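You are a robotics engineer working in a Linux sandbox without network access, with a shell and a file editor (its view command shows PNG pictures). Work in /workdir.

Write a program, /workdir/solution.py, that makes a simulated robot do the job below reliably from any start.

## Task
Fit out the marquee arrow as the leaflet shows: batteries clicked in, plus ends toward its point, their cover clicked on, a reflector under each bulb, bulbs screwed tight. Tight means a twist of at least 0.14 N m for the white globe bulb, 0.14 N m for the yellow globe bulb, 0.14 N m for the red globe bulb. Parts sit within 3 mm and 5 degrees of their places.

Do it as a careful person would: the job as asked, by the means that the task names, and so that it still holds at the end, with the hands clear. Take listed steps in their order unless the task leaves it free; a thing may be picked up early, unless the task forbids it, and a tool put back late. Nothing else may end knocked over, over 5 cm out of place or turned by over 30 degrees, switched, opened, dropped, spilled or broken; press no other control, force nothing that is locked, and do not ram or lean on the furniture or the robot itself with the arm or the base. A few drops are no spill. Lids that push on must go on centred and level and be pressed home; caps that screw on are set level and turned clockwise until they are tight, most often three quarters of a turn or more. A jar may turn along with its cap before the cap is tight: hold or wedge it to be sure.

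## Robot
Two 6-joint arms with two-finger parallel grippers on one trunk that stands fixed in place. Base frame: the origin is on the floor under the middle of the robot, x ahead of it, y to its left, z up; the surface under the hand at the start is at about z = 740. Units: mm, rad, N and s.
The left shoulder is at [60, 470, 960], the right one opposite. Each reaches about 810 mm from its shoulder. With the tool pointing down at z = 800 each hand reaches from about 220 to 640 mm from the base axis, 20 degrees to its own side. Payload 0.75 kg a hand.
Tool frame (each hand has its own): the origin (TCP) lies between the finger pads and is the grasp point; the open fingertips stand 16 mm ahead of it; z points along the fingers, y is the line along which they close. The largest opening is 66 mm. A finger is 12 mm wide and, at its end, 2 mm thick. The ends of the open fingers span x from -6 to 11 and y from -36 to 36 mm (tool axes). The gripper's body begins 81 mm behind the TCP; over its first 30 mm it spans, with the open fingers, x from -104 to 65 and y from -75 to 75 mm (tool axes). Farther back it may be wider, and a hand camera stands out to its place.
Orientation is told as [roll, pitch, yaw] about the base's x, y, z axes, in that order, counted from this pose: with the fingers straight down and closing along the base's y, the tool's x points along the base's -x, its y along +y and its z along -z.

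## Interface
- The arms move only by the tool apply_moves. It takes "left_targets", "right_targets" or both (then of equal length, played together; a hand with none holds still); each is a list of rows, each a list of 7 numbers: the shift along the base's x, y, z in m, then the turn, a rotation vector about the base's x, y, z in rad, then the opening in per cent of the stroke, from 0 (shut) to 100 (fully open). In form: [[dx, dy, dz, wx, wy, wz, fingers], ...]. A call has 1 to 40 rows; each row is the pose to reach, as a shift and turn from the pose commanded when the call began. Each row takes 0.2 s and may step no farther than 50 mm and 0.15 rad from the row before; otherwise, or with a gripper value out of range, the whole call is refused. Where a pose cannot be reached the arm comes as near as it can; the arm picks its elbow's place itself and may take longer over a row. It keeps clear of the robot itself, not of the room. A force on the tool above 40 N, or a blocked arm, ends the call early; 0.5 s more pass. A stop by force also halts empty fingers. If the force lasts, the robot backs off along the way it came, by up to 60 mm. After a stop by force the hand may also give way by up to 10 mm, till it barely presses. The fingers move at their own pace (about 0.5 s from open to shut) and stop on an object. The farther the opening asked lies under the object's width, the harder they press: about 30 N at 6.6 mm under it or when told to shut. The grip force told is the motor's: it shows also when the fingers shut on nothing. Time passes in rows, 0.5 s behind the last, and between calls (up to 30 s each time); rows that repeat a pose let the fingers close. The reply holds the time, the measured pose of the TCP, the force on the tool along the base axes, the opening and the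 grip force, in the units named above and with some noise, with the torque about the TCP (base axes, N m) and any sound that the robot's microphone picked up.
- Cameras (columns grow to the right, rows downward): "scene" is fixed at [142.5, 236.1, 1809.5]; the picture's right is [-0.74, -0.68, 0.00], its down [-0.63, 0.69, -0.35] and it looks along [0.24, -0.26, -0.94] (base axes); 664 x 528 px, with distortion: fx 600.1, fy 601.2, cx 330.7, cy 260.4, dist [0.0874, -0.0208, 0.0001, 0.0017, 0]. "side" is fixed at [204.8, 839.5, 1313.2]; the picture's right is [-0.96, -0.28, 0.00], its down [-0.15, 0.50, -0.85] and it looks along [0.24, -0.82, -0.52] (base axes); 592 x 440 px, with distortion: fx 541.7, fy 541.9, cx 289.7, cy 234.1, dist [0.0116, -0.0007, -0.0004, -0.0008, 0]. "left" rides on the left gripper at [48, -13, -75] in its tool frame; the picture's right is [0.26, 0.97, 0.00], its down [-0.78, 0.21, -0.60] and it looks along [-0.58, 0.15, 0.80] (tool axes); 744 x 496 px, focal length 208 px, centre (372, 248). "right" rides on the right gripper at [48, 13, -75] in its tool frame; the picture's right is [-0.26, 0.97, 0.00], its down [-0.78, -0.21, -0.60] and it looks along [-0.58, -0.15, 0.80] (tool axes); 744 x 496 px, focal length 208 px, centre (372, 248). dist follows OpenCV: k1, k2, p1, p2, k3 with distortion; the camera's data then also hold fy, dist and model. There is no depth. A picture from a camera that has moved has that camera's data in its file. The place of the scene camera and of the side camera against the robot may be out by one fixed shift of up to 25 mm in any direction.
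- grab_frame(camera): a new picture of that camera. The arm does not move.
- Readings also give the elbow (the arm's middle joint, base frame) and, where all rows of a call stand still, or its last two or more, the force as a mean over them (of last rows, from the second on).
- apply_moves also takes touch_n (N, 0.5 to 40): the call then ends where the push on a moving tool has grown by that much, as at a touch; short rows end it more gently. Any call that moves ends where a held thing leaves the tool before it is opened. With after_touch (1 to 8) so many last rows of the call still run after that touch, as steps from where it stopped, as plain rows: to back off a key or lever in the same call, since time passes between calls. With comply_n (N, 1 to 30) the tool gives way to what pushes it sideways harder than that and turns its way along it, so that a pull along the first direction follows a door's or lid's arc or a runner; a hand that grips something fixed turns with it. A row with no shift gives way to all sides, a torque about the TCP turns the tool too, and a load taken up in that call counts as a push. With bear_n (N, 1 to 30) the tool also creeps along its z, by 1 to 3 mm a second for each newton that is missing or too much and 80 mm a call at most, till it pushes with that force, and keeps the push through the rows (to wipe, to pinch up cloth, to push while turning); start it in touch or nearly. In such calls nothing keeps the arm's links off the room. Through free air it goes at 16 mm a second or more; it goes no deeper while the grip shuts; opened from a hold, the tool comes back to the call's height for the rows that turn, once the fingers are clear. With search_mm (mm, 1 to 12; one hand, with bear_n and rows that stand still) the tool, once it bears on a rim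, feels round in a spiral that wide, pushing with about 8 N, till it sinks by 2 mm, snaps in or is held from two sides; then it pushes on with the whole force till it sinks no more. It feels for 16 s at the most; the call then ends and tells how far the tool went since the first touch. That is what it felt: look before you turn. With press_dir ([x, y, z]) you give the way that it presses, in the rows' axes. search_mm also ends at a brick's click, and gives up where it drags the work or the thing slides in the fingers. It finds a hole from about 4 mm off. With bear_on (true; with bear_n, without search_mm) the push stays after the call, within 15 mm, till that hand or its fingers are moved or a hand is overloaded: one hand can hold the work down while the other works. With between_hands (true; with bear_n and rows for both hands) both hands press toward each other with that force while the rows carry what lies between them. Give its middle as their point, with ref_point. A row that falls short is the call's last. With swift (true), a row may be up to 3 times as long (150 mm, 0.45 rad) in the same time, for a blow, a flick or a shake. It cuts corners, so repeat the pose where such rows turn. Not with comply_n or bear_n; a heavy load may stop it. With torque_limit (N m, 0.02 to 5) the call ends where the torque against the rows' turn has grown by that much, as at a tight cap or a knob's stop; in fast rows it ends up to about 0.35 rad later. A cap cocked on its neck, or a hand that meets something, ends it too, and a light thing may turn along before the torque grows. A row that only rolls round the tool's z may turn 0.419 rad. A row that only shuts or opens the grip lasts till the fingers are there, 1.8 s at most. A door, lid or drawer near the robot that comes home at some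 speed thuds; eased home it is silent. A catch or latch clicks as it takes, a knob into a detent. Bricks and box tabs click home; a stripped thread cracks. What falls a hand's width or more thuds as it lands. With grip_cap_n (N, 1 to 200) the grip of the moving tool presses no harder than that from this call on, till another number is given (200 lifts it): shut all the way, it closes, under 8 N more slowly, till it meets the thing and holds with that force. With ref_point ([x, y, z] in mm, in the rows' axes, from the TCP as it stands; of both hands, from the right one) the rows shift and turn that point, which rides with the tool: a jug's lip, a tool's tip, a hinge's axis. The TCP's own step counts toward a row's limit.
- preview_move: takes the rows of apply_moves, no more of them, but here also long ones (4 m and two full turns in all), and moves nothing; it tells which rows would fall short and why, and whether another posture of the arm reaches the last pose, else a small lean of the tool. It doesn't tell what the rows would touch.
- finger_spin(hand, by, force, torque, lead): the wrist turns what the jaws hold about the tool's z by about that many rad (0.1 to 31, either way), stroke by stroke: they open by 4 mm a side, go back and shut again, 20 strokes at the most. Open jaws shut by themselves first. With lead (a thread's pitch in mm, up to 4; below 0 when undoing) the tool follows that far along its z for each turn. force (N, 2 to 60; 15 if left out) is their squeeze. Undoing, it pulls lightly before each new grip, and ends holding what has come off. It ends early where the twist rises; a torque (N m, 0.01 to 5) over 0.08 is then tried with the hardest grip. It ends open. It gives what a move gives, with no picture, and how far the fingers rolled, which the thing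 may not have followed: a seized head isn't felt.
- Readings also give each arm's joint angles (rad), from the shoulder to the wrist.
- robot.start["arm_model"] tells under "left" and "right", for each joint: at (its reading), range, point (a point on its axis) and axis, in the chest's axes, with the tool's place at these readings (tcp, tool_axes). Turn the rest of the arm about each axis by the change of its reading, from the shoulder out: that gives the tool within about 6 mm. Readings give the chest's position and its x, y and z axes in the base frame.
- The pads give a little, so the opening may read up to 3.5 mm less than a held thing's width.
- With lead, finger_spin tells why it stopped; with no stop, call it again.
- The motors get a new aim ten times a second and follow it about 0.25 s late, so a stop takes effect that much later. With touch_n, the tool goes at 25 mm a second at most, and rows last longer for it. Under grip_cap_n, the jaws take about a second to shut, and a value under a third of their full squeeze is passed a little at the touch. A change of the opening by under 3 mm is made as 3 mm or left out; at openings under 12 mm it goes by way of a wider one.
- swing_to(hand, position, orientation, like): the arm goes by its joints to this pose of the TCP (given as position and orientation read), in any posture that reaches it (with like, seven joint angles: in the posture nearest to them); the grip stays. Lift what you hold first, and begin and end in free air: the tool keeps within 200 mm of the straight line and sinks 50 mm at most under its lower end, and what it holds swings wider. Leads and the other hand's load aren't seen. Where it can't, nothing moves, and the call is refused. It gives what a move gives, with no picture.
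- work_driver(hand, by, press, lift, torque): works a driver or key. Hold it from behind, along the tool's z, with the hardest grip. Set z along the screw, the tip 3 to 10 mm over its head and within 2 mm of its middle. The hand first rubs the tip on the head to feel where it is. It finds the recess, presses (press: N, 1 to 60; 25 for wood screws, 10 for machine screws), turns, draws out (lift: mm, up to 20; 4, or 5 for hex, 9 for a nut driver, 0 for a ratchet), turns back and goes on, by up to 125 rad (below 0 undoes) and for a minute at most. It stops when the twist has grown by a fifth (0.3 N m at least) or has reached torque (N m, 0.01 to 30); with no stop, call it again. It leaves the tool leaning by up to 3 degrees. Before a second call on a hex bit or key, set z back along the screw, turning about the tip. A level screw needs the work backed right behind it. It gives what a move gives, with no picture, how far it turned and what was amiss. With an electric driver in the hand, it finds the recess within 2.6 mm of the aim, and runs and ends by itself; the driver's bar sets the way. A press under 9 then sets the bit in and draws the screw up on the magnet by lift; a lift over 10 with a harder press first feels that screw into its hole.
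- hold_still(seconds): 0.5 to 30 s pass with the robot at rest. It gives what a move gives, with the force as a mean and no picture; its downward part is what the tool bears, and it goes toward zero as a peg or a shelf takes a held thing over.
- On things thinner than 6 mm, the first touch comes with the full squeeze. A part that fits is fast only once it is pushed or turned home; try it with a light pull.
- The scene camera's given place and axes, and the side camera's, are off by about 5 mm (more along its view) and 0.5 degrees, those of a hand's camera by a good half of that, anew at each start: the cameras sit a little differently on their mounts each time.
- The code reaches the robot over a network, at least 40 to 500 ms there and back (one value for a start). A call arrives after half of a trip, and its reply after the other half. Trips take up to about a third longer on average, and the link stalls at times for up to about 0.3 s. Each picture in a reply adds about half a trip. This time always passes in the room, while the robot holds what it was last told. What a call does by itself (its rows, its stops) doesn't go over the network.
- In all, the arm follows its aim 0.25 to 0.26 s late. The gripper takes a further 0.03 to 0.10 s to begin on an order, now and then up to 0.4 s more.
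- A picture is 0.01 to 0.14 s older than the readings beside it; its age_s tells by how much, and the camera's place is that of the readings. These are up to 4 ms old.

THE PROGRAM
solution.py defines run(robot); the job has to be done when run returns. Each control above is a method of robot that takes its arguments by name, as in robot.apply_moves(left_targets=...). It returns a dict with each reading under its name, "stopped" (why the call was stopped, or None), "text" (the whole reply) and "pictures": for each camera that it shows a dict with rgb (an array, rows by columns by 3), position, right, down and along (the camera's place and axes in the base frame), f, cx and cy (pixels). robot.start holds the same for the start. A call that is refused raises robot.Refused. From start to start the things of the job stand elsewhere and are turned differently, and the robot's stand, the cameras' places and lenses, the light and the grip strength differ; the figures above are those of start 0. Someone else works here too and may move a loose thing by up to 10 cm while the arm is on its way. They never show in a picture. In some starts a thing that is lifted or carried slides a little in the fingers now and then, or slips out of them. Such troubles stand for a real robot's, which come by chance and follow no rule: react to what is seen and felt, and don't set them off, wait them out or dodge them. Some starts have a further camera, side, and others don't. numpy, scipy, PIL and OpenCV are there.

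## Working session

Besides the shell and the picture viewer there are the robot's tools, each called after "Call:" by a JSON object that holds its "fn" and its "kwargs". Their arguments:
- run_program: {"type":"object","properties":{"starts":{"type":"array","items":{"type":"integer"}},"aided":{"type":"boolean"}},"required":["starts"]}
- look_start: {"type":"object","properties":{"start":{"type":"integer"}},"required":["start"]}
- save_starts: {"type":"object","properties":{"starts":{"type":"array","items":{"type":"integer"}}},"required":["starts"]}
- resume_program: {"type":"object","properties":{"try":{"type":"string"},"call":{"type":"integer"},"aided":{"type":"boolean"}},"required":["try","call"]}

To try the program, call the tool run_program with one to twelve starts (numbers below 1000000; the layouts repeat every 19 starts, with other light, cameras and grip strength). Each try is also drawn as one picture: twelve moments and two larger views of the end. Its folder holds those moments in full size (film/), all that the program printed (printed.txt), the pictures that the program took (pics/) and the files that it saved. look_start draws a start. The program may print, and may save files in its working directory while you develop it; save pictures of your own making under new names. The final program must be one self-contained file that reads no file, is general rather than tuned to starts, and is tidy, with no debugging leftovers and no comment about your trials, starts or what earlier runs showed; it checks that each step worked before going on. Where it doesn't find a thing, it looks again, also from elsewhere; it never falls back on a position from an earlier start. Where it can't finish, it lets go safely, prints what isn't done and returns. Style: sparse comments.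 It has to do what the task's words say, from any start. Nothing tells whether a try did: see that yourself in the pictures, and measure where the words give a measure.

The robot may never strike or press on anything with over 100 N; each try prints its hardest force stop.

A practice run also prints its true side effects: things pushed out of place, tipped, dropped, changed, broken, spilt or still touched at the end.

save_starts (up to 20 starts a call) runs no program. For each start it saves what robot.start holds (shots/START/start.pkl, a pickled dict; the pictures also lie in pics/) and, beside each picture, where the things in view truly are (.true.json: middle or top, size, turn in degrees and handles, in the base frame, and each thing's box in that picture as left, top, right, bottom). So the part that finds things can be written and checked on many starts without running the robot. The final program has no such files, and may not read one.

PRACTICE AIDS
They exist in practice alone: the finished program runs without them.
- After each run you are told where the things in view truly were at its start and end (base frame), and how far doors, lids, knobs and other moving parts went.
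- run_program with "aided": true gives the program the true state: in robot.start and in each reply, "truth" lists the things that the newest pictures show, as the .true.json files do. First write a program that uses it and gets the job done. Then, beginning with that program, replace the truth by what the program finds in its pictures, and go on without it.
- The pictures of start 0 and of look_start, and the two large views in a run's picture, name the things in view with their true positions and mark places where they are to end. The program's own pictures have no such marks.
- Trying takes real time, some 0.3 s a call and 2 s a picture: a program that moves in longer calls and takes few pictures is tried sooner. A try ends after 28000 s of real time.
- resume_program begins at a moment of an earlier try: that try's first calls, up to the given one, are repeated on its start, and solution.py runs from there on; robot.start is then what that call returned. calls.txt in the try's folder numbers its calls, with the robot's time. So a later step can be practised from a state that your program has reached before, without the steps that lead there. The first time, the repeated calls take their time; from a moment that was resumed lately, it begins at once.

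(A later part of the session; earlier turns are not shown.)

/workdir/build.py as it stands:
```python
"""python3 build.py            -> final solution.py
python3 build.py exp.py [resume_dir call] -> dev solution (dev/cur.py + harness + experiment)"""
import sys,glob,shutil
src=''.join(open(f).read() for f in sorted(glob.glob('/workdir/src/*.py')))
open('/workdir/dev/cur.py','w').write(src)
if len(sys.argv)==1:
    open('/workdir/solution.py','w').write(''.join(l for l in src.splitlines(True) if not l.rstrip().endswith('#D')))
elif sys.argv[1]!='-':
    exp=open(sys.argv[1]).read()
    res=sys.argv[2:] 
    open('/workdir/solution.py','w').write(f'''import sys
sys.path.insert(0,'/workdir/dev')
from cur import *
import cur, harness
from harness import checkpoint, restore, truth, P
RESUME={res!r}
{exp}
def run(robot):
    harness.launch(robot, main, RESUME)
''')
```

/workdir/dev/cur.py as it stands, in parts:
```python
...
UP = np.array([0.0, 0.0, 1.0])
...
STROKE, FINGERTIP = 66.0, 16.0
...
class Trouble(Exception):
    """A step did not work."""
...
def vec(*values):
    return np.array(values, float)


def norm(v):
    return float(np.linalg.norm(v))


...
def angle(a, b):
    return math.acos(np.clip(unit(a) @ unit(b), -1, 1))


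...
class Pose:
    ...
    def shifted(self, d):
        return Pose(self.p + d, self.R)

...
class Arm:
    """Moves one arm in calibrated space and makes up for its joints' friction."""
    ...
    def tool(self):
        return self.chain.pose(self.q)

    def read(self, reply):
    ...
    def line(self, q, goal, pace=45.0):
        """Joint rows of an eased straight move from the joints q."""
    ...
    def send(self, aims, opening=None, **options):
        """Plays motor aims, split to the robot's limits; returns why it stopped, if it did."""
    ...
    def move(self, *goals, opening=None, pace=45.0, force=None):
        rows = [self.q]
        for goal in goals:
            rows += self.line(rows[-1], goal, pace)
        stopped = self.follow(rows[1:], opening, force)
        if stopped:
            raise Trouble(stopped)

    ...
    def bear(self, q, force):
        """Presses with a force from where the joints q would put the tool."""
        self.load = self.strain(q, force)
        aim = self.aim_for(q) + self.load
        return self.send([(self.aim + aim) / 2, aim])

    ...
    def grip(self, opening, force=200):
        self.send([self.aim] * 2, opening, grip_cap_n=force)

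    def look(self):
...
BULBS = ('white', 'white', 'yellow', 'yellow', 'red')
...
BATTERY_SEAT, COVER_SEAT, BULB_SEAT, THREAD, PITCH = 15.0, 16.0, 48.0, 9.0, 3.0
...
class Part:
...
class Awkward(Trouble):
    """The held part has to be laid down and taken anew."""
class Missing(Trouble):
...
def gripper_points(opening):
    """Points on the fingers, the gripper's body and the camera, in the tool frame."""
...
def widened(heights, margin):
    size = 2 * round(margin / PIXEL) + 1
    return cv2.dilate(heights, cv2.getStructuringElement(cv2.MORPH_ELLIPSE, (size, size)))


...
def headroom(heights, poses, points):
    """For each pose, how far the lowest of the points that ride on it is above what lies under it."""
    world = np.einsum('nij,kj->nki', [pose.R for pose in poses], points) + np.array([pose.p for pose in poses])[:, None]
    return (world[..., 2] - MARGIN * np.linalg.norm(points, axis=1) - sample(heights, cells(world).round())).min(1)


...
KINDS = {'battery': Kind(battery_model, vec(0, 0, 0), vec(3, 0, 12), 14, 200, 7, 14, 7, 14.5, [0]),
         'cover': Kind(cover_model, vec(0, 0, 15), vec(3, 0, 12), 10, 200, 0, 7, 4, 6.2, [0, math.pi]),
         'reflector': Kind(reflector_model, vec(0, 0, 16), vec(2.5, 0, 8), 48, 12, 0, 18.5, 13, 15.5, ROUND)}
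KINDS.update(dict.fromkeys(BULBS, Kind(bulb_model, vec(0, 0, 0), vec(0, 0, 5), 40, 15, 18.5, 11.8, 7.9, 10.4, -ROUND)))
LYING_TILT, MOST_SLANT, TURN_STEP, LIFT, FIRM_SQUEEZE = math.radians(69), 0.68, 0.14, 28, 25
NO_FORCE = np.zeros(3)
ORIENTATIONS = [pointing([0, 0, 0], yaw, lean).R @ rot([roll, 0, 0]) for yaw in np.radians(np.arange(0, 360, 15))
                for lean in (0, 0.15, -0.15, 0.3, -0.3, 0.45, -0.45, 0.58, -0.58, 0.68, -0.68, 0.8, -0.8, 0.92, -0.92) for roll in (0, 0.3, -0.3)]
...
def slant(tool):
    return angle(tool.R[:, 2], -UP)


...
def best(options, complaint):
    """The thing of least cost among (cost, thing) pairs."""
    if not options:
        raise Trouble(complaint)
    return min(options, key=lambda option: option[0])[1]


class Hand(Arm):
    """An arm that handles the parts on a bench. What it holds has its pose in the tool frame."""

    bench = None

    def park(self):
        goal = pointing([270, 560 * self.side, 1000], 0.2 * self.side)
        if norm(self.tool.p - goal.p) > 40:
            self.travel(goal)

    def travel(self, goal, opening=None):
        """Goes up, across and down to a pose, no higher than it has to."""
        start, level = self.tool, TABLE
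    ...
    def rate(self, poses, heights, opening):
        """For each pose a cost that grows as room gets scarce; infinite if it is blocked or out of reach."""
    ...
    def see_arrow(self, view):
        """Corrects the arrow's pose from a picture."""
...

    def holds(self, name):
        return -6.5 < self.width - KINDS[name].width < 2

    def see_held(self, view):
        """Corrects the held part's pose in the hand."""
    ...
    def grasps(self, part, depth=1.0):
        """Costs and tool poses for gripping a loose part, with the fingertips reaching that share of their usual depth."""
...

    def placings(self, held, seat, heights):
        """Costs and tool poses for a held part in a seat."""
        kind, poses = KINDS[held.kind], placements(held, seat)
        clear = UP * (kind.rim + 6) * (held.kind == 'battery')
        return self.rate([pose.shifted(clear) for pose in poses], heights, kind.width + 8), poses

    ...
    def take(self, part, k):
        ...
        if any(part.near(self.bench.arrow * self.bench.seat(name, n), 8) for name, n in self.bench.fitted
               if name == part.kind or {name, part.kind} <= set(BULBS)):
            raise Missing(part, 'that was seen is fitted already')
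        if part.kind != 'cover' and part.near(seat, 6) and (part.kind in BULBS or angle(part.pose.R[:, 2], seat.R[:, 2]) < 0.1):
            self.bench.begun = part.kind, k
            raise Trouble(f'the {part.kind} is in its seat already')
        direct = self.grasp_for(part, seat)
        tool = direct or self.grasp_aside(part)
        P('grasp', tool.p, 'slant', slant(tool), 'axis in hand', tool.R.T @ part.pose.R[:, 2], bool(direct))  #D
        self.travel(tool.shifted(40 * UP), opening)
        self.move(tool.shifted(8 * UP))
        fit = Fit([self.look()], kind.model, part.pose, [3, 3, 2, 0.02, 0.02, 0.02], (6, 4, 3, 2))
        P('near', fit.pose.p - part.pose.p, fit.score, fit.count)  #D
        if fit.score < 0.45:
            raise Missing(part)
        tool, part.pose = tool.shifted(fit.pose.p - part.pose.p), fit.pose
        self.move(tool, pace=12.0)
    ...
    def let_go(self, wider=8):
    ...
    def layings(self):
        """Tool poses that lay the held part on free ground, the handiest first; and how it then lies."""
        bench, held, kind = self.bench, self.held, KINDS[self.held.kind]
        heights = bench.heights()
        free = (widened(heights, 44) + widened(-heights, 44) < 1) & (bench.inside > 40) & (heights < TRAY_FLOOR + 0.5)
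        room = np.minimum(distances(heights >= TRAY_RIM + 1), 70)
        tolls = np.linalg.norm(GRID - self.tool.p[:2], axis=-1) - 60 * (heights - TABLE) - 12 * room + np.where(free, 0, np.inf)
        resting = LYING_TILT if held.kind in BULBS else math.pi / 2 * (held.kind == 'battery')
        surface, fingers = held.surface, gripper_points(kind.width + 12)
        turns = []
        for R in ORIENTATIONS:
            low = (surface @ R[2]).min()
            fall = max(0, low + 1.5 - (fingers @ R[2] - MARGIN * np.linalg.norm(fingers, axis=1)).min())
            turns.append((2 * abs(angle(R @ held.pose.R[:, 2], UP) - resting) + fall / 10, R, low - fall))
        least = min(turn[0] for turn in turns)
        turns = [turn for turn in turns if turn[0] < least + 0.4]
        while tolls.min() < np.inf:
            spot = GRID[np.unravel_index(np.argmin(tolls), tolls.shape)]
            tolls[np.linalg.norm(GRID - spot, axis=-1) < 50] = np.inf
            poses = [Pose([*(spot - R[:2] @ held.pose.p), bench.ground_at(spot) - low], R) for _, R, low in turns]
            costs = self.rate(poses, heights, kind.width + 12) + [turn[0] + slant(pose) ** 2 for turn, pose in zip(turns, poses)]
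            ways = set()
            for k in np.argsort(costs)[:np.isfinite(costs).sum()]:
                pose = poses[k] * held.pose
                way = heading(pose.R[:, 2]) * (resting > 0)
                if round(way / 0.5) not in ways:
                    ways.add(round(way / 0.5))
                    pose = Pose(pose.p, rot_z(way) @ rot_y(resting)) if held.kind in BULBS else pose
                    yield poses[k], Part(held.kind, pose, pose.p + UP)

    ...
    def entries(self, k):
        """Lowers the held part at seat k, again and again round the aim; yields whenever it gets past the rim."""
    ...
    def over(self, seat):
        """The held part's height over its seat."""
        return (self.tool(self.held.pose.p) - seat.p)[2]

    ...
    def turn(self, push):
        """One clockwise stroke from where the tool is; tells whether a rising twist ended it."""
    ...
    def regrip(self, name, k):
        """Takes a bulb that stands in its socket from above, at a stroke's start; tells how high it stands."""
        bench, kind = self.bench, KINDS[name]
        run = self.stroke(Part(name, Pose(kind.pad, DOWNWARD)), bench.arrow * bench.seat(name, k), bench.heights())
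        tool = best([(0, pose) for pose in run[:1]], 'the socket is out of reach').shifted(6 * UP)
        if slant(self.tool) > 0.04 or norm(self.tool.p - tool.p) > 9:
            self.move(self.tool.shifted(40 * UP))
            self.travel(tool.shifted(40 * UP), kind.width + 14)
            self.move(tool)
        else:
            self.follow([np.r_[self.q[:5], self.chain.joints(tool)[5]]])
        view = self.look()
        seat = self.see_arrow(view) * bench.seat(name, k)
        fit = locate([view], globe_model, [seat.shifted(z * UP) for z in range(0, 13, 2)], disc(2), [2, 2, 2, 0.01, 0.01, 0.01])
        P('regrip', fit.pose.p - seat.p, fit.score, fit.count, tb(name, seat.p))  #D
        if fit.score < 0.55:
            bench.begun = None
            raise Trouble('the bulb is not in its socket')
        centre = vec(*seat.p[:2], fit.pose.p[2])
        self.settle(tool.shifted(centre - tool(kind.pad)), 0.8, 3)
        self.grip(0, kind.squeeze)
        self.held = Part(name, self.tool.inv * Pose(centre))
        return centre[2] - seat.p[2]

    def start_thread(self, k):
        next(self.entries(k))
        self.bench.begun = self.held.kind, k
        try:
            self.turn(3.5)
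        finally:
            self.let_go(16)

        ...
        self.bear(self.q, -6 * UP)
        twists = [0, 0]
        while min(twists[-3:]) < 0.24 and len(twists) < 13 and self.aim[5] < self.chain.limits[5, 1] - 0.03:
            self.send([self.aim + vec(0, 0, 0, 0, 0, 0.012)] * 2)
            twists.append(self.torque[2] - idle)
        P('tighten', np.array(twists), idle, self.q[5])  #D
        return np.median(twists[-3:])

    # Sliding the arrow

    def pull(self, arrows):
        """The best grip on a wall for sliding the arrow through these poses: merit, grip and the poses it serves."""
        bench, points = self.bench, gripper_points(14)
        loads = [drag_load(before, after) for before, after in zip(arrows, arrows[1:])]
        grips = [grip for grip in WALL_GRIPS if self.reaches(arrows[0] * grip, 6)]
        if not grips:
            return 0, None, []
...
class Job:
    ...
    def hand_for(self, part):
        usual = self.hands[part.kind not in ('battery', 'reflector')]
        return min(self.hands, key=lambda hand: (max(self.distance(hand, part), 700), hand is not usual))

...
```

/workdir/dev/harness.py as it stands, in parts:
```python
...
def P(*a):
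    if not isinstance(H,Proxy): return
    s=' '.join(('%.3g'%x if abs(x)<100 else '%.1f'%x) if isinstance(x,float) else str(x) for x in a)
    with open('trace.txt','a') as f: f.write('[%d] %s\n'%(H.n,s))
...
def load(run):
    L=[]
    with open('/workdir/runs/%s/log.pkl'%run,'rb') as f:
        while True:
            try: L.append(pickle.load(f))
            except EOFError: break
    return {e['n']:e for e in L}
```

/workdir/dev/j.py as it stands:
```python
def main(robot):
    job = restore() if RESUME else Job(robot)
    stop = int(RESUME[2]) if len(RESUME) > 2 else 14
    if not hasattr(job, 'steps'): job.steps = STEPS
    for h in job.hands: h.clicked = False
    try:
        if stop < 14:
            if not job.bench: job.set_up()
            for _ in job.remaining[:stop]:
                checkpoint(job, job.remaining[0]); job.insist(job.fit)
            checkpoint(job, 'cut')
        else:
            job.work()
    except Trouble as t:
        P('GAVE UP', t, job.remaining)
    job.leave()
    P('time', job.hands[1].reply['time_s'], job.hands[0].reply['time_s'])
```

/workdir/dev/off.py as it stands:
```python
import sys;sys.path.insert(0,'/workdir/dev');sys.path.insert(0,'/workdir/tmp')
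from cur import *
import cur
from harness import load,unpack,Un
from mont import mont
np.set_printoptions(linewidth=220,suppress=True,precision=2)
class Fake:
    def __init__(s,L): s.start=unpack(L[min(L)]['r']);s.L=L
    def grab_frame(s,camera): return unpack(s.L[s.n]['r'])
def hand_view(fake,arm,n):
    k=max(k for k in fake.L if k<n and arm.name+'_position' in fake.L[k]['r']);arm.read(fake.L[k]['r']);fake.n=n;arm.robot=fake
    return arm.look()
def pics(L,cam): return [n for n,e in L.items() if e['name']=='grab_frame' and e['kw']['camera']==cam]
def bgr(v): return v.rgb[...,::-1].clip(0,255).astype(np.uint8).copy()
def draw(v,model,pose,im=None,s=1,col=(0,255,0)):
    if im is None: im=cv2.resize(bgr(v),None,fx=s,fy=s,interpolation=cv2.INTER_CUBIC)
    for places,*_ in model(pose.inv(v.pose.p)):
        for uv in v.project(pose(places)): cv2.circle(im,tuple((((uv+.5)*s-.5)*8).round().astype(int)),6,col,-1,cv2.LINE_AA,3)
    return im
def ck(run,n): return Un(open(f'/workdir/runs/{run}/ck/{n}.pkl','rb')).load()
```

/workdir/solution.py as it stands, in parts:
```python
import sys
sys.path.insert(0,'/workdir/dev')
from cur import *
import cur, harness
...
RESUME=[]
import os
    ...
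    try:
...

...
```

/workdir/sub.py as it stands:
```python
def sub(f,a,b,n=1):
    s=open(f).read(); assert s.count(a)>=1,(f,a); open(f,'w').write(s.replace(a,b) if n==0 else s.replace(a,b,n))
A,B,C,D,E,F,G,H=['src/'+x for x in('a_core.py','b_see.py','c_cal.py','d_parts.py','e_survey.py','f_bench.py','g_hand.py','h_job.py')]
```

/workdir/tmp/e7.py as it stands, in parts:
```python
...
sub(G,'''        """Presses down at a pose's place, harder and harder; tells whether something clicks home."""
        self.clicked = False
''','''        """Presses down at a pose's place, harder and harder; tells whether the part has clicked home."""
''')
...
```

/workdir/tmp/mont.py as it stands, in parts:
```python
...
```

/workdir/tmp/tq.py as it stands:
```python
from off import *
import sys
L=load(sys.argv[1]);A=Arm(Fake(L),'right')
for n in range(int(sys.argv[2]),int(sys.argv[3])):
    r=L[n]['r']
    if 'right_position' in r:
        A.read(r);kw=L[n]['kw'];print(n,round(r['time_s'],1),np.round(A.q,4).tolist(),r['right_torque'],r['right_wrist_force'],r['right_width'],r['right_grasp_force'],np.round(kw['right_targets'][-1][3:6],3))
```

```bash
cd /workdir && ./py tmp/tq.py 038_start80 826 843; W=190 ./trc 038_start80 | grep -A12 "^\[820\] pull" | cut -c1-190;  ./py tmp/tq.py 038_start85 38 47
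```

```text
826 1497.3 [1.012, 0.9179, 1.0994, 0.0344, 1.1818, -0.4219] [0.06, 0.02, 0.03] [2.7, 1.7, 1.1] 13.9 0.1 [-0.01  0.01 -0.01]
827 1498.3 [1.0141, 0.9202, 1.084, 0.0426, 1.1949, -0.4206] [-0.08, -0.02, 0.05] [-3.6, -7.0, 1.2] 13.9 0.0 [ 0.02  0.   -0.  ]
828 1499.5 [1.015, 0.9205, 1.0833, 0.0407, 1.1945, -0.419] [0.0, 0.02, 0.11] [-1.0, -4.0, 1.3] 2.9 33.2 [0. 0. 0.]
829 1500.8 [1.0148, 0.9201, 1.0768, 0.0442, 1.2085, -0.4218] [0.12, 0.14, 0.12] [0.5, 1.5, -12.6] 2.9 33.3 [ 0.04 -0.02  0.  ]
830 1502.0 [1.0165, 0.9196, 1.0779, 0.0396, 1.2103, -0.4183] [0.35, 0.23, 0.09] [6.5, 9.0, -13.1] 2.9 32.9 [-0.02  0.    0.  ]
831 1503.2 [1.0149, 0.9183, 1.0789, 0.045, 1.2117, -0.4198] [0.13, 0.13, 0.21] [2.7, 3.8, -12.4] 2.9 33.1 [ 0.02  0.   -0.01]
832 1505.3 [0.994, 1.0336, 0.8095, 0.0296, 1.3392, -0.5699] [0.07, 0.33, -0.15] [-10.5, -14.3, -5.6] 3.4 33.3 [-0.01 -0.03  0.15]
833 1507.1 [0.9919, 1.0981, 0.7253, 0.0387, 1.3925, -0.5749] [0.2, -0.18, -0.19] [-13.6, -18.3, 2.6] 2.9 32.8 [-0.02  0.04 -0.  ]
834 1508.2 [0.9919, 1.1175, 0.6868, 0.0386, 1.421, -0.5725] [0.03, -0.08, -0.13] [-11.6, -17.0, -1.0] 2.9 32.8 [-0.01  0.    0.  ]
835 1509.4 [0.9927, 1.1207, 0.6693, 0.0318, 1.425, -0.5716] [0.03, 0.04, 0.04] [-6.4, -10.7, 0.6] 14.8 0.0 [0. 0. 0.]
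836 1510.8 [0.9932, 1.1321, 0.4969, 0.0322, 1.5845, -0.5721] [0.06, -0.06, -0.05] [-0.2, -0.2, -4.2] 14.8 0.0 [ 0.02 -0.01  0.01]
837 1512.1 [0.9936, 1.1693, 0.2614, 0.0331, 1.7118, -0.5731] [0.01, -0.1, -0.03] [-1.5, -1.4, 1.3] 14.8 0.1 [-0.    0.06 -1.7 ]
838 1513.1 [0.993, 1.0066, 0.4939, 0.0344, 1.6526, -0.5735] [0.07, -0.02, -0.01] [-0.5, -0.2, -2.9] 14.8 0.1 [ 0.03 -0.02 -0.  ]
839 1518.0 [-0.4553, -0.4221, 2.3188, 0.0525, 1.3407, -0.3518] [-0.02, -0.07, 0.05] [-2.8, 1.9, -3.9] 14.8 0.0 [-0.02  0.15 -1.69]
840 1519.2 [-0.4309, -0.3833, 2.1734, 0.0451, 1.4264, -0.3111] [0.0, -0.06, 0.07] [-4.3, 1.4, -2.5] 14.8 0.0 [-0.02 -0.01  0.  ]
[820] pull right (array([-33.22, -45.55, 25.]), 2.0000888986069337e-06) 6 6
[822] arrow [0.35 -0.72 0.01 -0.98 0.05 -0.21] 0.854 134
[828] pinch 2.9 [-0.2 0.8 1.51] TRUE [367, -42, 752] y-103 t0
[829] raise 6 1.99 [0.5 1.5 -12.6]
[830] raise 8 2 [6.5 9. -13.1]
[831] raise 9.5 2.45 [2.7 3.8 -12.4]
[832] slid 9.5 [4.92 5.38 13.28 0.01 -0.02 0.] [-10.5 -14.3 -5.6] [0.07 0.33 -0.15] 3.4
[837] TROUBLE the arm fell short
[837] checkpoint trouble
[839] TROUBLE the arm fell short
[839] checkpoint trouble
[841] scene arrow [410.72 -15.72 -1.68] 0.92 False had [411.66 -17.04 -1.66] TRUE [402, -15, 752] y-96 t0
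[841] trays [-0.04 0.03 0.] [0.05 0.03 0.]
38 97.9 [0.5055, 1.0355, 0.841, 0.2927, 1.0851, -1.1212] [-0.09, 0.08, -0.08] [-11.1, -5.0, 1.2] 14.0 0.1 [ 0.01 -0.03 -0.  ]
39 99.3 [0.5052, 1.0613, 0.8277, 0.2946, 1.0571, -1.1235] [0.01, -0.04, -0.06] [-11.5, -5.6, 1.8] 14.0 0.0 [ 0.01 -0.01 -0.  ]
40 100.7 [0.5039, 1.0631, 0.8239, 0.3018, 1.0559, -1.1322] [0.14, -0.1, -0.08] [-6.1, -3.2, 3.2] 2.8 31.1 [0. 0. 0.]
41 102.4 [0.504, 1.058, 0.8282, 0.3001, 1.0539, -1.1282] [-0.1, -0.18, 0.09] [12.0, 5.9, -15.5] 2.8 31.3 [ 0.05 -0.07 -0.01]
42 103.8 [0.5048, 1.0559, 0.8231, 0.2978, 1.0428, -1.1231] [-0.21, -0.06, 0.16] [31.1, 16.1, -18.2] 2.8 30.9 [ 0.01 -0.01 -0.  ]
43 104.8 [0.5046, 1.0503, 0.8476, 0.3014, 1.0321, -1.1123] [0.28, -0.04, -0.27] [-12.1, -6.7, -1.2] 2.8 31.1 [ 0.15  0.21 -1.36]
44 106.0 [0.5043, 1.0514, 0.8457, 0.3018, 1.0335, -1.1143] [0.24, -0.04, -0.25] [-12.4, -6.8, -1.2] 2.8 30.6 [0. 0. 0.]
45 107.5 [0.504, 1.0522, 0.8426, 0.303, 1.0333, -1.1211] [0.04, -0.03, -0.05] [-6.4, -3.6, -0.9] 14.8 0.0 [0. 0. 0.]
46 108.6 [0.5044, 1.005, 0.8079, 0.2937, 1.0888, -1.1142] [0.03, -0.07, 0.06] [5.9, 3.3, -3.4] 14.8 0.0 [ 0.02 -0.04  0.  ]
```

```bash
cd /workdir && cat > tmp/t80.py <<'E'
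from off import *
L=load('038_start80');A=Arm(Fake(L),'right')
for n in range(820,841):
    r=L[n]['r'];kw=L[n]['kw']
    if 'right_targets' in kw:
        t=np.array(kw['right_targets'])
        print(n,len(t),(t[-1][:3]*1000).round(1),t[-1][3:].round(3),'pos',r['right_position'],r['right_orientation'], r['right_joint angles'])
print(L[832]['r']['text']); print(np.array(L[832]['kw']['right_targets']).round(4))
print(A.nominal.lengths,A.nominal.bend,A.nominal.base.p)
E
./py tmp/t80.py
```

```text
821 24 [  79.8  538.7 -200.2] [-0.03 -0.1   1.56 45.45] pos [347.1, -8.9, 805.4] [0.045, 0.045, 1.445] [1.005, 0.894, 0.0, 1.005, 0.021, 1.302, -0.445]
823 2 [-11.7  -2.9 -20.9] [ 0.01  0.02 -0.04 21.21] pos [335.2, -12.0, 784.2] [0.059, 0.042, 1.419] [1.016, 0.892, 0.0, 1.084, 0.04, 1.227, -0.419]
824 3 [  6.3  -3.4 -15.4] [ 0.   -0.    0.   21.21] pos [336.1, -13.2, 767.6] [0.061, 0.037, 1.417] [1.012, 0.916, 0.0, 1.098, 0.044, 1.187, -0.422]
825 2 [0.2 9.3 8. ] [ 0.01 -0.02  0.02 21.21] pos [338.8, -10.8, 772.8] [0.056, 0.036, 1.423] [1.012, 0.92, 0.0, 1.072, 0.038, 1.208, -0.426]
826 2 [-4.7 -6.5 -9.4] [-0.01  0.01 -0.01 21.21] pos [337.5, -14.3, 765.9] [0.052, 0.04, 1.421] [1.012, 0.92, 0.0, 1.098, 0.035, 1.183, -0.422]
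827 2 [1.6 7.1 6.9] [ 0.02  0.   -0.   21.21] pos [336.3, -11.2, 768.9] [0.059, 0.037, 1.419] [1.014, 0.92, 0.0, 1.086, 0.042, 1.194, -0.422]
828 2 [0. 0. 0.] [0. 0. 0. 0.] pos [336.3, -10.9, 768.9] [0.057, 0.037, 1.419] [1.014, 0.92, 0.0, 1.086, 0.042, 1.194, -0.422]
829 3 [ 4.8  8.  30.8] [ 0.04 -0.02  0.    0.  ] pos [335.5, -11.1, 771.0] [0.063, 0.042, 1.421] [1.014, 0.92, 0.0, 1.075, 0.044, 1.21, -0.422]
830 3 [-1.5 -6.  -3.4] [-0.02  0.    0.    0.  ] pos [335.1, -11.6, 771.0] [0.06, 0.046, 1.421] [1.018, 0.92, 0.0, 1.079, 0.038, 1.21, -0.419]
831 3 [4.9 0.3 2.6] [ 0.02  0.   -0.01  0.  ] pos [334.8, -11.8, 771.5] [0.065, 0.045, 1.419] [1.016, 0.92, 0.0, 1.077, 0.044, 1.213, -0.419]
832 6 [32.9 16.7 -4. ] [-0.01 -0.03  0.15  0.  ] pos [365.5, 10.0, 782.0] [0.046, 0.019, 1.557] [0.995, 1.033, 0.0, 0.812, 0.028, 1.339, -0.571]
833 6 [ -3.9   2.2 -23.7] [-0.02  0.04 -0.    0.  ] pos [365.4, 11.1, 769.4] [0.072, 0.042, 1.56] [0.991, 1.098, 0.0, 0.728, 0.038, 1.391, -0.576]
834 2 [-2.4  2.6  4.4] [-0.01  0.    0.    0.  ] pos [366.0, 12.0, 769.4] [0.077, 0.05, 1.559] [0.991, 1.119, 0.0, 0.684, 0.038, 1.422, -0.572]
835 2 [0. 0. 0.] [ 0.    0.    0.   22.58] pos [368.5, 14.2, 772.4] [0.066, 0.045, 1.56] [0.993, 1.121, 0.0, 0.672, 0.031, 1.424, -0.572]
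836 3 [ 4.6  7.4 58.9] [ 0.02 -0.01  0.01 22.58] pos [372.4, 21.0, 816.8] [0.066, 0.043, 1.566] [0.993, 1.136, 0.0, 0.489, 0.031, 1.59, -0.572]
837 22 [-125.7 -570.6  137.2] [-0.    0.06 -1.7  22.58] pos [379.9, 33.1, 864.5] [0.028, -0.017, 1.571] [0.993, 1.171, 0.0, 0.257, 0.033, 1.714, -0.572]
838 2 [-5.6 -8.5 48.3] [ 0.03 -0.02 -0.   22.58] pos [372.3, 21.4, 891.4] [0.035, -0.009, 1.569] [0.993, 1.007, 0.0, 0.492, 0.033, 1.655, -0.574]
839 21 [-129.  -575.8   48.3] [-0.02  0.15 -1.69 22.58] pos [241.1, -547.4, 963.3] [0.08, 0.073, -0.115] [-0.456, -0.421, 0.0, 2.32, 0.052, 1.34, -0.353]
840 3 [23.3 -4.9 33.8] [-0.02 -0.01  0.   22.58] pos [264.5, -554.3, 996.1] [0.065, 0.058, -0.126] [-0.431, -0.382, 0.0, 2.173, 0.044, 1.426, -0.312]
time_s: 1505.3
left_position: [265.0, 556.3, 1006.0]
left_orientation: [-0.021, 0.033, 0.195]
left_wrist_force: [1.5, -0.6, -1.0]
left_torque: [-0.02, -0.05, -0.02]
left_width: 15.1
left_grasp_force: 0.1
left_joint angles: [-0.41, -0.41, 0.0, 2.161, 0.014, 1.429, -0.216]
left_elbow: [0.2, 444.0, 1259.1]
right_position: [365.5, 10.0, 782.0]
right_orientation: [0.046, 0.019, 1.557]
right_wrist_force: [-10.5, -14.3, -5.6]
right_torque: [0.07, 0.33, -0.15]
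right_width: 3.4
right_grasp_force: 33.3
right_joint angles: [0.995, 1.033, 0.0, 0.812, 0.028, 1.339, -0.571]
right_elbow: [217.1, -229.1, 1062.9]
right joints allow a turn about the tool's z of: [3.491, -2.443]
chest position: [0.1, -0.1, 959.9]
chest axes: [[1.0, 0.0, -0.0001], [0.0, 1.0, 0.0], [0.0001, 0.0, 1.0]]
[[ 0.01  0.01 -0.01 -0.   -0.01  0.05  0.  ]
 [ 0.01  0.01 -0.01 -0.   -0.02  0.08  0.  ]
 [ 0.02  0.02 -0.   -0.   -0.02  0.12  0.  ]
 [ 0.02  0.02 -0.   -0.   -0.02  0.15  0.  ]
 [ 0.03  0.02 -0.   -0.01 -0.03  0.15  0.  ]
 [ 0.03  0.02 -0.   -0.01 -0.03  0.15  0.  ]]
[305.81 300.   199.75] 0.19606749462590423 [  60.  -470.1  959.9]
```

```bash
cd /workdir && cp -r src tmp/src_038 && grep -n "kind.width\|\.holds(\|grasp_aside\|KINDS\[.*\]\.width" src/*.py && cat src/d_parts.py | sed -n 1,60p
```

```text
src/g_hand.py:101:        return -6.5 < self.width - KINDS[name].width < 2
src/g_hand.py:106:        if not self.holds(held.kind):
src/g_hand.py:189:        costs = self.rate(poses, self.bench.heights(part), kind.width + 12)
src/g_hand.py:193:    def grasp_aside(self, part):
src/g_hand.py:206:        return self.rate([pose.shifted(clear) for pose in poses], heights, kind.width + 8), poses
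src/g_hand.py:237:        opening, self.clicked = kind.width + 14, False
src/g_hand.py:241:            self.travel(self.grasp_aside(part).shifted(40 * UP), STROKE)
src/g_hand.py:250:        tool = direct or self.grasp_aside(part)
src/g_hand.py:265:        if not self.holds(part.kind):
src/g_hand.py:325:        surface, fingers = held.surface, gripper_points(kind.width + 12)
src/g_hand.py:337:            costs = self.rate(poses, heights, kind.width + 12) + [turn[0] + slant(pose) ** 2 for turn, pose in zip(turns, poses)]
src/g_hand.py:465:        tool = self.hover(name, k, kind.width + 10)
src/g_hand.py:523:            blocked = headroom(heights, [pose], gripper_points(KINDS[self.held.kind].width + 8))[0] < 0
src/g_hand.py:548:            self.travel(tool.shifted(40 * UP), kind.width + 14)
src/h_job.py:248:            if hand.held and (lay_down or not hand.holds(hand.held.kind)):


# --------------------------------------------------------------- the parts
# Frames: battery, z to its plus end from its middle; bulb, z away from its base from the
# globe's middle; reflector and cover, z up from the foot, the cover's x along its handle.

GLOBE, BULB_LENGTH = 20.0, 38.0
GLOBE_BALL = np.array([[0, 0, 0, GLOBE]])
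ROUND = np.linspace(0, 2 * math.pi, 36, endpoint=False)


def flanks(eye, radius, low, high, count, feature):
    """The two straight outlines of a cylinder along z, and the angles that face the eye."""
    facing, half = heading(eye), math.acos(min(1, radius / max(norm(eye[:2]), 1e-6)))
    radials = [rot_z(facing + side * half)[:, 0] for side in (1, -1)]
    lines = [segment(radius * r + low * UP, radius * r + high * UP, r, count, feature) for r in radials]
    return lines, facing + half * np.linspace(-0.75, 0.75, 7)


def battery_model(eye):
    green, facing = flanks(eye, 6.8, -22, 6, 10, 'green')
    white, _ = flanks(eye, 6.9, 11, 21, 4, 'any')
    ends = [arc(z * UP, 6.9, facing, feature, 0, up)
            for z, feature, up in ((8.2, 'green', 1), (-25, 'green', -1), (23.5, 'any', 1))]
    return merged(green + white + ends)


def reflector_model(eye):
    hole = arc(3 * UP, 10, ROUND[::2], 'sheen', -1)
    at_rim = hole[0] + (eye - hole[0]) * 13 / max(eye[2] - 3, 1)
    seen = np.linalg.norm(at_rim[:, :2], axis=1) < 21.5
    return [arc(16 * UP, 24.1, ROUND, 'metal'), (*(column[seen] for column in hole[:3]), hole[3])]


def seated_reflector_model(eye):
    """Round its socket, a reflector mirrors it and looks dark within its rim."""
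    return [arc(16 * UP, 24.1, ROUND, 'sheen'), arc(16 * UP, 22.4, ROUND, 'dark')]


def cover_model(eye):
    parts = []
    for s in (1, -1):
        z = 0 if s * eye[0] > 32.5 else 8.4
        parts += [segment([32.5 * s, -25, z], [32.5 * s, 25, z], [s, 0, 0], 14, 'dark'),
                  segment([-28, 28.3 * s, 8.4], [28, 28.3 * s, 8.4], [0, s, 0], 14, 'any')]
        if s * eye[0] > 23:
            parts.append(segment([15 * s, -4, 19.6], [15 * s, 4, 19.6], [s, 0, 0], 4, 'bright'))
        if s * eye[1] > 13:
            parts.append(segment([-13, 5.1 * s, 19.6], [13, 5.1 * s, 19.6], [0, s, 0], 8, 'bright'))
    return merged(parts)


def globe_model(eye):
    d = norm(eye)
    radius = GLOBE * math.sqrt(max(0.01, 1 - (GLOBE / d) ** 2))
    places, tangents, outward, feature = arc(UP * GLOBE ** 2 / d, radius, ROUND, 'any')
    R = turn_onto(UP, eye).T
    return [(places @ R, tangents @ R, outward @ R, feature)]
```

```bash
cd /workdir && cat > tmp/e13.py <<'E'
from sub import *
sub(G,"math.radians(69), 0.68, 0.14, 28, 25","math.radians(69), 0.68, 0.14, 28, 20")
sub(G,"NO_FORCE = np.zeros(3)\n","""# Holds for a part in a tight spot: a point on its axis, its width there, and the angle from the axis to the closing line.
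PINCHES = {'battery': [(0, 50, 0)] + [(z, 14, math.pi / 2) for z in (0, 15, -15)], 'reflector': [(14, 48, math.pi / 2)],
           'cover': [], **dict.fromkeys(BULBS, [(0, 40, math.pi / 2), (-30, 12, math.pi / 2)])}
NO_FORCE = np.zeros(3)
""")
sub(G,"    bench = None\n","    bench, held_width = None, 0\n")
sub(G,"""    def holds(self, name):
        return -6.5 < self.width - KINDS[name].width < 2
""","""    def holds(self):
        return -6.5 < self.width - self.held_width < 2
""")
sub(G,"if not self.holds(held.kind):","if not self.holds():")
sub(H,"not hand.holds(hand.held.kind)","not hand.holds()")
old=open(G).read()
a=old.index("    def grasp_aside(self, part):");b=old.index("    def placings(")
sub(G,old[a:b],'''    def pinch(self, part):
        """The least cramped of all holds on a part: tool pose, width and opening."""
        heights, options = self.bench.heights(part), []
        for z, width, across in PINCHES[part.kind]:
            poses = [Pose(part.pose([0, 0, z]) - R @ vec(3, 0, 12), R) for R in ORIENTATIONS
                     if abs(math.acos(min(1, abs(R[:, 1] @ part.pose.R[:, 2]))) - across) < 0.14]
            for pose in filter(self.reaches, poses):
                room = np.ravel([headroom(widened(heights, margin), [pose], gripper_points(width + 8)) for margin in (0, 2, 4)])
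                cost = slant(pose) ** 2 + np.clip(-room / 4, 0, 1).sum()
                options += [(cost, (pose, width, width + 8))] * bool(room[0] > -3)
        if not options:
            raise Missing(part, 'cannot be gripped')
        return best(options, None)

    def grasp_aside(self, part):
        """The best hold for laying a part down elsewhere; a bulb that has its base up is to come down on its side."""
        width = KINDS[part.kind].width
        options = [(cost + 3 * (1 - depth), tool) for depth in (1, 0.7, 0.4) for cost, tool in self.grasps(part, depth)]
        if part.kind in BULBS:
            options = [(cost + 4 * max(0, angle(-part.pose.R[:, 2], tool.R[:, 2]) - 1.7), tool) for cost, tool in options]
        return (best(options, None), width, width + 14) if options else self.pinch(part)

''')
sub(G,"        opening, self.clicked = kind.width + 14, False\n","        self.clicked = False\n")
sub(G,"self.travel(self.grasp_aside(part).shifted(40 * UP), STROKE)","self.travel(self.grasp_aside(part)[0].shifted(40 * UP), STROKE)")
sub(G,"        tool = direct or self.grasp_aside(part)\n","        tool, self.held_width, opening = (direct, kind.width, kind.width + 14) if direct else self.grasp_aside(part)\n")
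sub(G,"part.pose.R[:, 2], bool(direct))  #D","part.pose.R[:, 2], bool(direct), self.held_width, opening)  #D")
sub(G,"if not self.holds(part.kind):","if not self.holds():")
sub(G,"bench, held, kind = self.bench, self.held, KINDS[self.held.kind]\n        heights = bench.heights()\n","bench, held, opening = self.bench, self.held, self.held_width + 12\n        heights = bench.heights()\n")
sub(G,"held.surface, gripper_points(kind.width + 12)","held.surface, gripper_points(opening)")
sub(G,"self.rate(poses, heights, kind.width + 12) + [turn[0]","self.rate(poses, heights, opening) + [turn[0]")
sub(G,"        self.held = Part(name, self.tool.inv * Pose(centre))\n","        self.held, self.held_width = Part(name, self.tool.inv * Pose(centre)), kind.width\n")
old=open(G).read()
a=old.index("    def start_thread(self, k):");b=old.index("    # Sliding the arrow")
sub(G,old[a:b],'''    def comes_out(self, seat, k):
        """Whether a light pull lifts the held bulb out of its socket."""
        self.move(self.tool.shifted((THREAD + 5 - self.over(seat)) * UP), pace=6.0, force=NO_FORCE)
        view = self.look()
        self.see_held(view)
        seat = self.see_arrow(view) * self.bench.seat(self.held.kind, k)
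        P('pulled', self.tool(self.held.pose.p) - seat.p, self.force)  #D
        return self.over(seat) > THREAD + 1.5 or norm((self.tool(self.held.pose.p) - seat.p)[:2]) > 4

    def start_thread(self, k):
        """Sets the held bulb in its socket and turns it; it is let go only once its thread has caught."""
        (seat, _), loose = next(self.entries(k)), False
        try:
            self.turn(3.5)
            loose = self.comes_out(seat, k)
        finally:
            if not loose:
                self.bench.begun = self.held.kind, k
                self.let_go(16)
        if loose:
            raise Awkward('the thread does not catch')

    def screw_home(self, name, k):
        """Turns a bulb that stands in its socket, stroke by stroke, until it is down and tight."""
        idle, enough = [0.1], 0.26
        for _ in range(12):
            height, start = self.regrip(name, k), self.q[5]
            try:
                resists = self.turn(3.0 if height > THREAD - 1 else 0.5) or self.torque[2] > 0.22
                height -= (self.q[5] - start) * PITCH / (2 * math.pi)
                if not resists:
                    idle.append(self.torque[2])
                elif height < 2:
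                    if self.tighten(np.median(idle)) > enough:
                        return
                    enough = max(enough - 0.04, 0.18)
            finally:
                self.let_go(16)
        raise Trouble('the bulb does not get tight')

    def tighten(self, idle):
        """Holds the arrow down and twists on, up to the thread's end; tells the twist beyond the wrist's own friction."""
        self.grip(0, FIRM_SQUEEZE)
        self.bear(self.q, -6 * UP)
        twists = [0.0] * 4
        while np.mean(twists[-4:]) < 0.27 and len(twists) < 28 and self.aim[5] < self.chain.limits[5, 1] - 0.03:
            self.send([self.aim + vec(0, 0, 0, 0, 0, 0.012)] * 2)
            twists.append(self.torque[2] - idle)
            if twists[-1] > 0.35:
                P('tighten', np.array(twists[4:]), idle, self.q[5])  #D
                return twists[-1]
        P('tighten', np.array(twists[4:]), idle, self.q[5])  #D
        return np.mean(twists[-4:])

''')
E
python3 -c "import sys; sys.path.insert(0,'/workdir'); exec(open('tmp/e13.py').read())" && python3 build.py - && cat tmp/t_ver.py | head -40
```

```text
from t_list import *
import glob
def job_at(run,n):
    k=min([int(f.split('/')[-1][:-4]) for f in glob.glob(f'runs/{run}/ck/*.pkl')],key=lambda k:abs(k-n) if k>=n else 1e3+n-k)
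    return ck(run,k)
def cases():
    for i in range(19):
        B,v,_=tbench(i);J=Job(FR(i));J.bench=B
        yield 's%d'%i,J,v,truth(i)
    for s in (19,21,25,26,28,29,33,34):
        run='025_start%d'%s;L=load(run);ns=pics(L,'scene')
        for n in ns[1:14:4]:
            J=job_at(run,n);v=View(unpack(L[n]['r'])['pictures']['scene']);v.pose=J.scene_pose
            T=L[n]['r']['truth'];T=T['things'] if isinstance(T,dict) else T
            a=[t for t in T if 'red marquee' in t['name']][0];J.bench.arrow=flat(*a['centre'][:2],np.radians(a['yaw']),ARROW_FOOT)
            yield '%d:%d'%(s,n),J,v,T
if __name__=='__main__':
    out=[]
    for tag,J,v,T in cases():
        S=J.survey(v,J.bench.arrow);J.refuted=[]
        for name in NM:
            for p in J.sighted(S,name):
                d=lambda t:norm((np.array(t['centre'])-p.pose.p)[:2])
                t=min([t for t in T if any(n in t['name'] for n in NM.values())],key=d)
                what=[k for k in NM if NM[k] in t['name']][0] if d(t)<22 else 'none'
                inarrow=depth_inside(J.bench.arrow(lifted(OUTLINE,0)),p.pose.p)>0
                out.append((tag,name,what,inarrow,p,v))
    import pickle
    keep={}
    rows=[]
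    for tag,name,what,ia,p,v in out:
        keep[tag]=(cv2.imencode('.png',v.rgb.astype(np.uint8))[1],v.focal,v.centre,v.dist,v.pose);rows.append((tag,name,what,ia,p))
    pickle.dump((keep,rows),open('tmp/ver.pkl','wb'));print(len(rows))
```

```bash
cd /workdir && cat > tmp/e14.py <<'E'
from sub import *
old=open(G).read()
a=old.index("        heights, options = self.bench.heights(part), []\n        for z, width, across");b=old.index("        if not options:\n            raise Missing(part, 'cannot")
sub(G,old[a:b],'''        maps, options = [widened(self.bench.heights(part), margin) for margin in (0, 2, 4)], []
        for z, width, across in PINCHES[part.kind]:
            poses = [Pose(part.pose([0, 0, z]) - R @ vec(3, 0, 12), R) for R in ORIENTATIONS
                     if abs(math.acos(min(1, abs(R[:, 1] @ part.pose.R[:, 2]))) - across) < 0.14]
            for pose in filter(self.reaches, poses):
                room = np.ravel([headroom(heights, [pose], gripper_points(width + 8)) for heights in maps])
                options += [(slant(pose) ** 2 + np.clip(-room / 4, 0, 1).sum(), (pose, width, width + 8))] * bool(room[0] > -3)
''')
sub(G,"idle, enough = [0.1], 0.26","idle, enough = [0.1], 0.27")
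sub(G,"""                    if self.tighten(np.median(idle)) > enough:
                        return
                    enough = max(enough - 0.04, 0.18)
""","""                    if self.tighten(np.median(idle), enough):
                        return
                    enough = max(enough - 0.03, 0.19)
""")
old=open(G).read()
a=old.index("    def tighten(self, idle):");b=old.index("    # Sliding the arrow")
sub(G,old[a:b],'''    def tighten(self, idle, enough):
        """Holds the arrow down and twists on; tells whether the twist, less the wrist's own friction, got to be enough."""
        self.grip(0, FIRM_SQUEEZE)
        self.bear(self.q, -6 * UP)
        twists = [0.0] * 3
        while len(twists) < 27 and self.aim[5] < self.chain.limits[5, 1] - 0.03:
            self.send([self.aim + vec(0, 0, 0, 0, 0, 0.012)] * 2)
            twists.append(self.torque[2] - idle)
            if np.mean(twists[-4:]) > enough or twists[-1] > enough + 0.09:
                P('tighten', np.array(twists[3:]), idle, self.q[5])  #D
                return True
        P('tighten not', np.array(twists[3:]), idle, self.q[5])  #D
        return False

''')
E
python3 -c "import sys; sys.path.insert(0,'/workdir'); exec(open('tmp/e14.py').read())" && python3 build.py - && cat > tmp/t_pinch.py <<'E'
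from t_ver import *
import time
for run,n,kind in (('038_start78',130,'battery'),('038_start77',815,'white')):
    J=ck(run,n)
    for p in J.bench.loose:
        if p.kind==kind:
            h=J.hand_for(p);t=time.time()
            try:
                tool,w,o=h.grasp_aside(p)
                print(run,p.pose.p,p.pose.R[:,2],'->',tool.p,slant(tool),tool.R[:,1],w,o,time.time()-t,[headroom(widened(J.bench.heights(p),m),[tool],gripper_points(o)) for m in (0,2,4)])
            except Trouble as e: print(run,p.pose.p,e)
E
./py tmp/t_pinch.py
```

```text
038_start78 [457.83 169.66 746.99] [-0.61 -0.8   0.  ] -> [467.71 187.42 757.88] 0.334394853706841 [-0.71  0.64 -0.29] 14 22 0.12235832214355469 [array([-2.65]), array([-15.37]), array([-16.72])]
038_start77 [ 480.89 -236.85  783.97] [-0.  0.  1.] -> [ 480.89 -236.85  788.97] 2.0000888986069337e-06 [-0.5   0.87  0.  ] 40 54 0.37694549560546875 [array([11.9]), array([11.9]), array([11.9])]
038_start77 [375.58 -77.48 763.18] [ 0.5   0.17 -0.85] -> [370.95 -77.09 774.64] 0.3000000000064664 [ 0.68 -0.68  0.3 ] 40 48 0.35875821113586426 [array([3.8]), array([2.57]), array([-23.19])]
```

```bash
cd /workdir && python3 build.py dev/j.py 038_start78 130 1
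```

```text
(no output)
```

Call:
{"fn": "resume_program", "kwargs": {"try": "038_start78", "call": 130, "aided": true}}

```text
start 78: the program ran to its end; ended at 324 s after 57 calls; force stops 0; side effects: none; picture: runs/039_start78/film.png
truly, at the start (base frame, mm): red marquee arrow middle [457.0, 23.0, 752.0], turned -178.0 degrees; silver reflector middle [420.0, 405.0, 752.0], turned 90.0 degrees; silver reflector middle [420.0, 327.0, 752.0], turned 90.0 degrees; silver reflector middle [420.0, 249.0, 752.0], turned 90.0 degrees; silver reflector middle [515.0, 369.0, 752.0], turned 90.0 degrees; silver reflector middle [559.0, 291.0, 752.0], turned -156.0 degrees; green battery middle [335.0, 398.0, 751.0], turned -90.0 degrees; green battery middle [335.0, 328.0, 751.0], turned 90.0 degrees; green battery middle [335.0, 258.0, 751.0], turned -90.0 degrees; battery cover middle [359.0, -311.0, 754.0], turned -117.0 degrees; white globe bulb middle [447.0, -393.0, 775.0], turned 91.0 degrees; white globe bulb middle [572.0, -274.0, 773.0], turned -58.0 degrees; yellow globe bulb middle [538.0, -425.0, 775.0], turned 91.0 degrees; yellow globe bulb middle [446.0, -313.0, 775.0], turned 91.0 degrees; red globe bulb middle [536.0, -351.0, 775.0], turned 91.0 degrees; reflector tray middle [445.0, 327.0, 746.0], turned -90.0 degrees
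truly, at the end (base frame, mm): red marquee arrow middle [371.0, 42.0, 752.0], turned -148.0 degrees; silver reflector middle [420.0, 405.0, 752.0], turned 90.0 degrees; silver reflector middle [420.0, 327.0, 752.0], turned 90.0 degrees; silver reflector middle [420.0, 249.0, 752.0], turned 90.0 degrees; silver reflector middle [515.0, 369.0, 752.0], turned 90.0 degrees; silver reflector middle [559.0, 291.0, 752.0], turned -156.0 degrees; green battery middle [488.0, 115.0, 756.0], turned -148.0 degrees; green battery middle [497.0, 100.0, 756.0], turned -149.0 degrees; green battery middle [478.0, 131.0, 756.0], turned -148.0 degrees; battery cover middle [359.0, -311.0, 754.0], turned -117.0 degrees; white globe bulb middle [447.0, -393.0, 775.0], turned 91.0 degrees; white globe bulb middle [572.0, -274.0, 773.0], turned -58.0 degrees; yellow globe bulb middle [538.0, -425.0, 775.0], turned 91.0 degrees; yellow globe bulb middle [446.0, -313.0, 775.0], turned 91.0 degrees; red globe bulb middle [536.0, -351.0, 775.0], turned 91.0 degrees; bulb tray middle [446.0, -353.0, 749.0], turned -89.0 degrees
Trying again: the battery cannot be gripped
```

```bash
cd /workdir && W=190 ./trc 039_start78 | grep -v "listed [wyrc]" | head -40 | cut -c1-190; python3 build.py dev/j.py 038_start77 815 2
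```

```text
[130] checkpoint ('battery', 2)
[132] inspect battery [457.29 170.83 746.08] [-0.61 -0.79 -0.] from [-0.54 1.17 -0.91] 0.959 47 TRUE [457, 172, 747] y-128 t135
[132] TROUBLE the battery cannot be gripped
[132] checkpoint trouble
[135] scene arrow [371.6 40.86 -2.56] 0.941 False had [371.65 40.87 -2.56] TRUE [370, 43, 752] y-147 t0
[135] trays [0.05 0. 0.] [0.04 -0.01 -0.]
[135] listed battery [458. 170. 747.] 0.877 TRUE [457, 172, 747] y-128 t135
[137] inspect battery [457.27 170.91 745.88] [-0.61 -0.79 -0.] from [-0.68 1.2 -1.11] 0.98 48 TRUE [457, 172, 747] y-128 t135
[137] grasp [469.69 188.43 756.43] slant 0.8 axis in hand [-0.69 -0.13 0.71] False 14 22
[140] near [-0.03 0.38 1.35] 0.65 26
[141] settled [0.71 0.03 -0.58]
[142] gripped 13 23.9 [0.21 0.85 -0.77]
[144] held [-8.28 0.11 22.84] [-0.7 -0.09 0.71] moved [0.18 1.75 0.08 -27.75 -6.84 -27.48] 0.48 12
[144] put down [344.31 302.07 766.29] 0.68 [-0.57 -0.81 -0.11] 1 -3
[152] inspect battery [338.85 282.14 752.48] [-0.55 -0.83 0.07] from [4.85 -1.86 -1.26] 0.959 47 TRUE [340, 285, 752] y-123 t106
[152] grasp [340.97 285.36 764.24] slant 0.0721 axis in hand [1. -0. -0.] True 14 28
[155] near [-0.04 0.12 -0.22] 0.898 44
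[156] settled [-0.1 0.33 0.21]
[157] gripped 12.8 24.1 [0.5 0.03 0.1]
[159] held [3. -0.16 11.42] [1. 0. -0.01] moved [-0.31 -0.56 -0.69 0. 10.17 0.69] 0.793 23
[161] held [3.17 -0.15 10.85] [1. -0. -0.01] moved [0.17 0.01 -0.57 -0.03 -5.57 -4.79] 0.793 23
[161] arrow [0.83 -0.57 -0.1 -0.74 0.94 -10.77] 0.859 67
[163] held [3.52 -0.29 10.33] [1. -0.01 -0.02] moved [0.35 -0.14 -0.52 -0.11 13.88 -5.96] 0.862 25
[163] arrow [0.2 0.18 -0.09 -0.17 0.75 -0.08] 0.89 65
[167] peck 0 [1.34 3.66 9.05] [-2.1 1. 1.5]
[168] press 4 [-1.16 -1.82 7.59] [1.5 -0.9 1.] False
[169] press 8 [-1.37 -1.33 6.89] [2. -2.8 4.3] False
[171] held [3.68 -0.33 10.11] [1. -0.01 -0.03] moved [0.16 -0.04 -0.22 -0.01 5.81 -0.33] 0.828 24
[171] lying 0.007 6.87 [2.51 0.59 6.87]
[175] arrow [0.04 -0.57 0.09 -1.83 1.38 -2.35] 0.929 79
[182] press 4 [0.25 0.26 4.68] [-2.4 2.1 1.4] False
[183] press 8 [0.65 0.16 3.45] [3.7 -2.5 6.2] False
[184] press 12 [0.55 0.55 2.56] [0.6 0.6 8.6] False
[185] > heard: snap
[185] press 16 [-0.16 1.82 -1.85] [3.8 -1.5 10.6] True
[186] checkpoint cut
[187] time 70.6 323.5
[187] end; real 70 s cpu 11 s
```

Call:
{"fn": "resume_program", "kwargs": {"try": "038_start77", "call": 815, "aided": true}}

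```text
start 77: the program ran to its end; ended at 1700 s after 256 calls; force stops 0; side effects: none; picture: runs/040_start77/film.png
truly, at the start (base frame, mm): red marquee arrow middle [446.0, 20.0, 752.0], turned -93.0 degrees; silver reflector middle [363.0, 443.0, 752.0], turned 90.0 degrees; silver reflector middle [363.0, 365.0, 752.0], turned 90.0 degrees; silver reflector middle [363.0, 287.0, 752.0], turned 90.0 degrees; silver reflector middle [482.0, 427.0, 752.0], turned -34.0 degrees; silver reflector middle [458.0, 323.0, 752.0], turned 90.0 degrees; green battery middle [278.0, 435.0, 751.0], turned -90.0 degrees; green battery middle [278.0, 365.0, 751.0], turned 90.0 degrees; green battery middle [278.0, 295.0, 751.0], turned -90.0 degrees; battery cover middle [301.0, -305.0, 754.0], turned -90.0 degrees; white globe bulb middle [388.0, -345.0, 775.0], turned 90.0 degrees; white globe bulb middle [478.0, -231.0, 775.0], turned 90.0 degrees; yellow globe bulb middle [478.0, -379.0, 775.0], turned 90.0 degrees; yellow globe bulb middle [388.0, -265.0, 775.0], turned 90.0 degrees; red globe bulb middle [543.0, -223.0, 755.0], turned 168.0 degrees; bulb tray middle [388.0, -305.0, 749.0], turned -90.0 degrees
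truly, at the end (base frame, mm): red marquee arrow middle [334.0, -30.0, 752.0], turned -57.0 degrees; silver reflector middle [298.0, 27.0, 753.0], turned 62.0 degrees; silver reflector middle [335.0, -32.0, 753.0], turned 10.0 degrees; silver reflector middle [403.0, -53.0, 753.0], turned 123.0 degrees; silver reflector middle [326.0, -101.0, 753.0], turned -141.0 degrees; silver reflector middle [394.0, -125.0, 753.0], turned -128.0 degrees; green battery middle [259.0, 86.0, 756.0], turned -58.0 degrees; green battery middle [275.0, 96.0, 757.0], turned -59.0 degrees; green battery middle [244.0, 76.0, 757.0], turned -58.0 degrees; battery cover middle [259.0, 86.0, 769.0], turned 122.0 degrees; white globe bulb middle [335.0, -32.0, 781.0], turned 154.0 degrees; white globe bulb middle [297.0, 27.0, 781.0], turned -77.0 degrees; yellow globe bulb middle [402.0, -53.0, 781.0], turned -74.0 degrees; yellow globe bulb middle [327.0, -102.0, 781.0], turned -87.0 degrees; red globe bulb middle [395.0, -124.0, 781.0], turned -67.0 degrees; reflector tray middle [388.0, 365.0, 746.0], turned -90.0 degrees
Trying again: the thread does not catch
```

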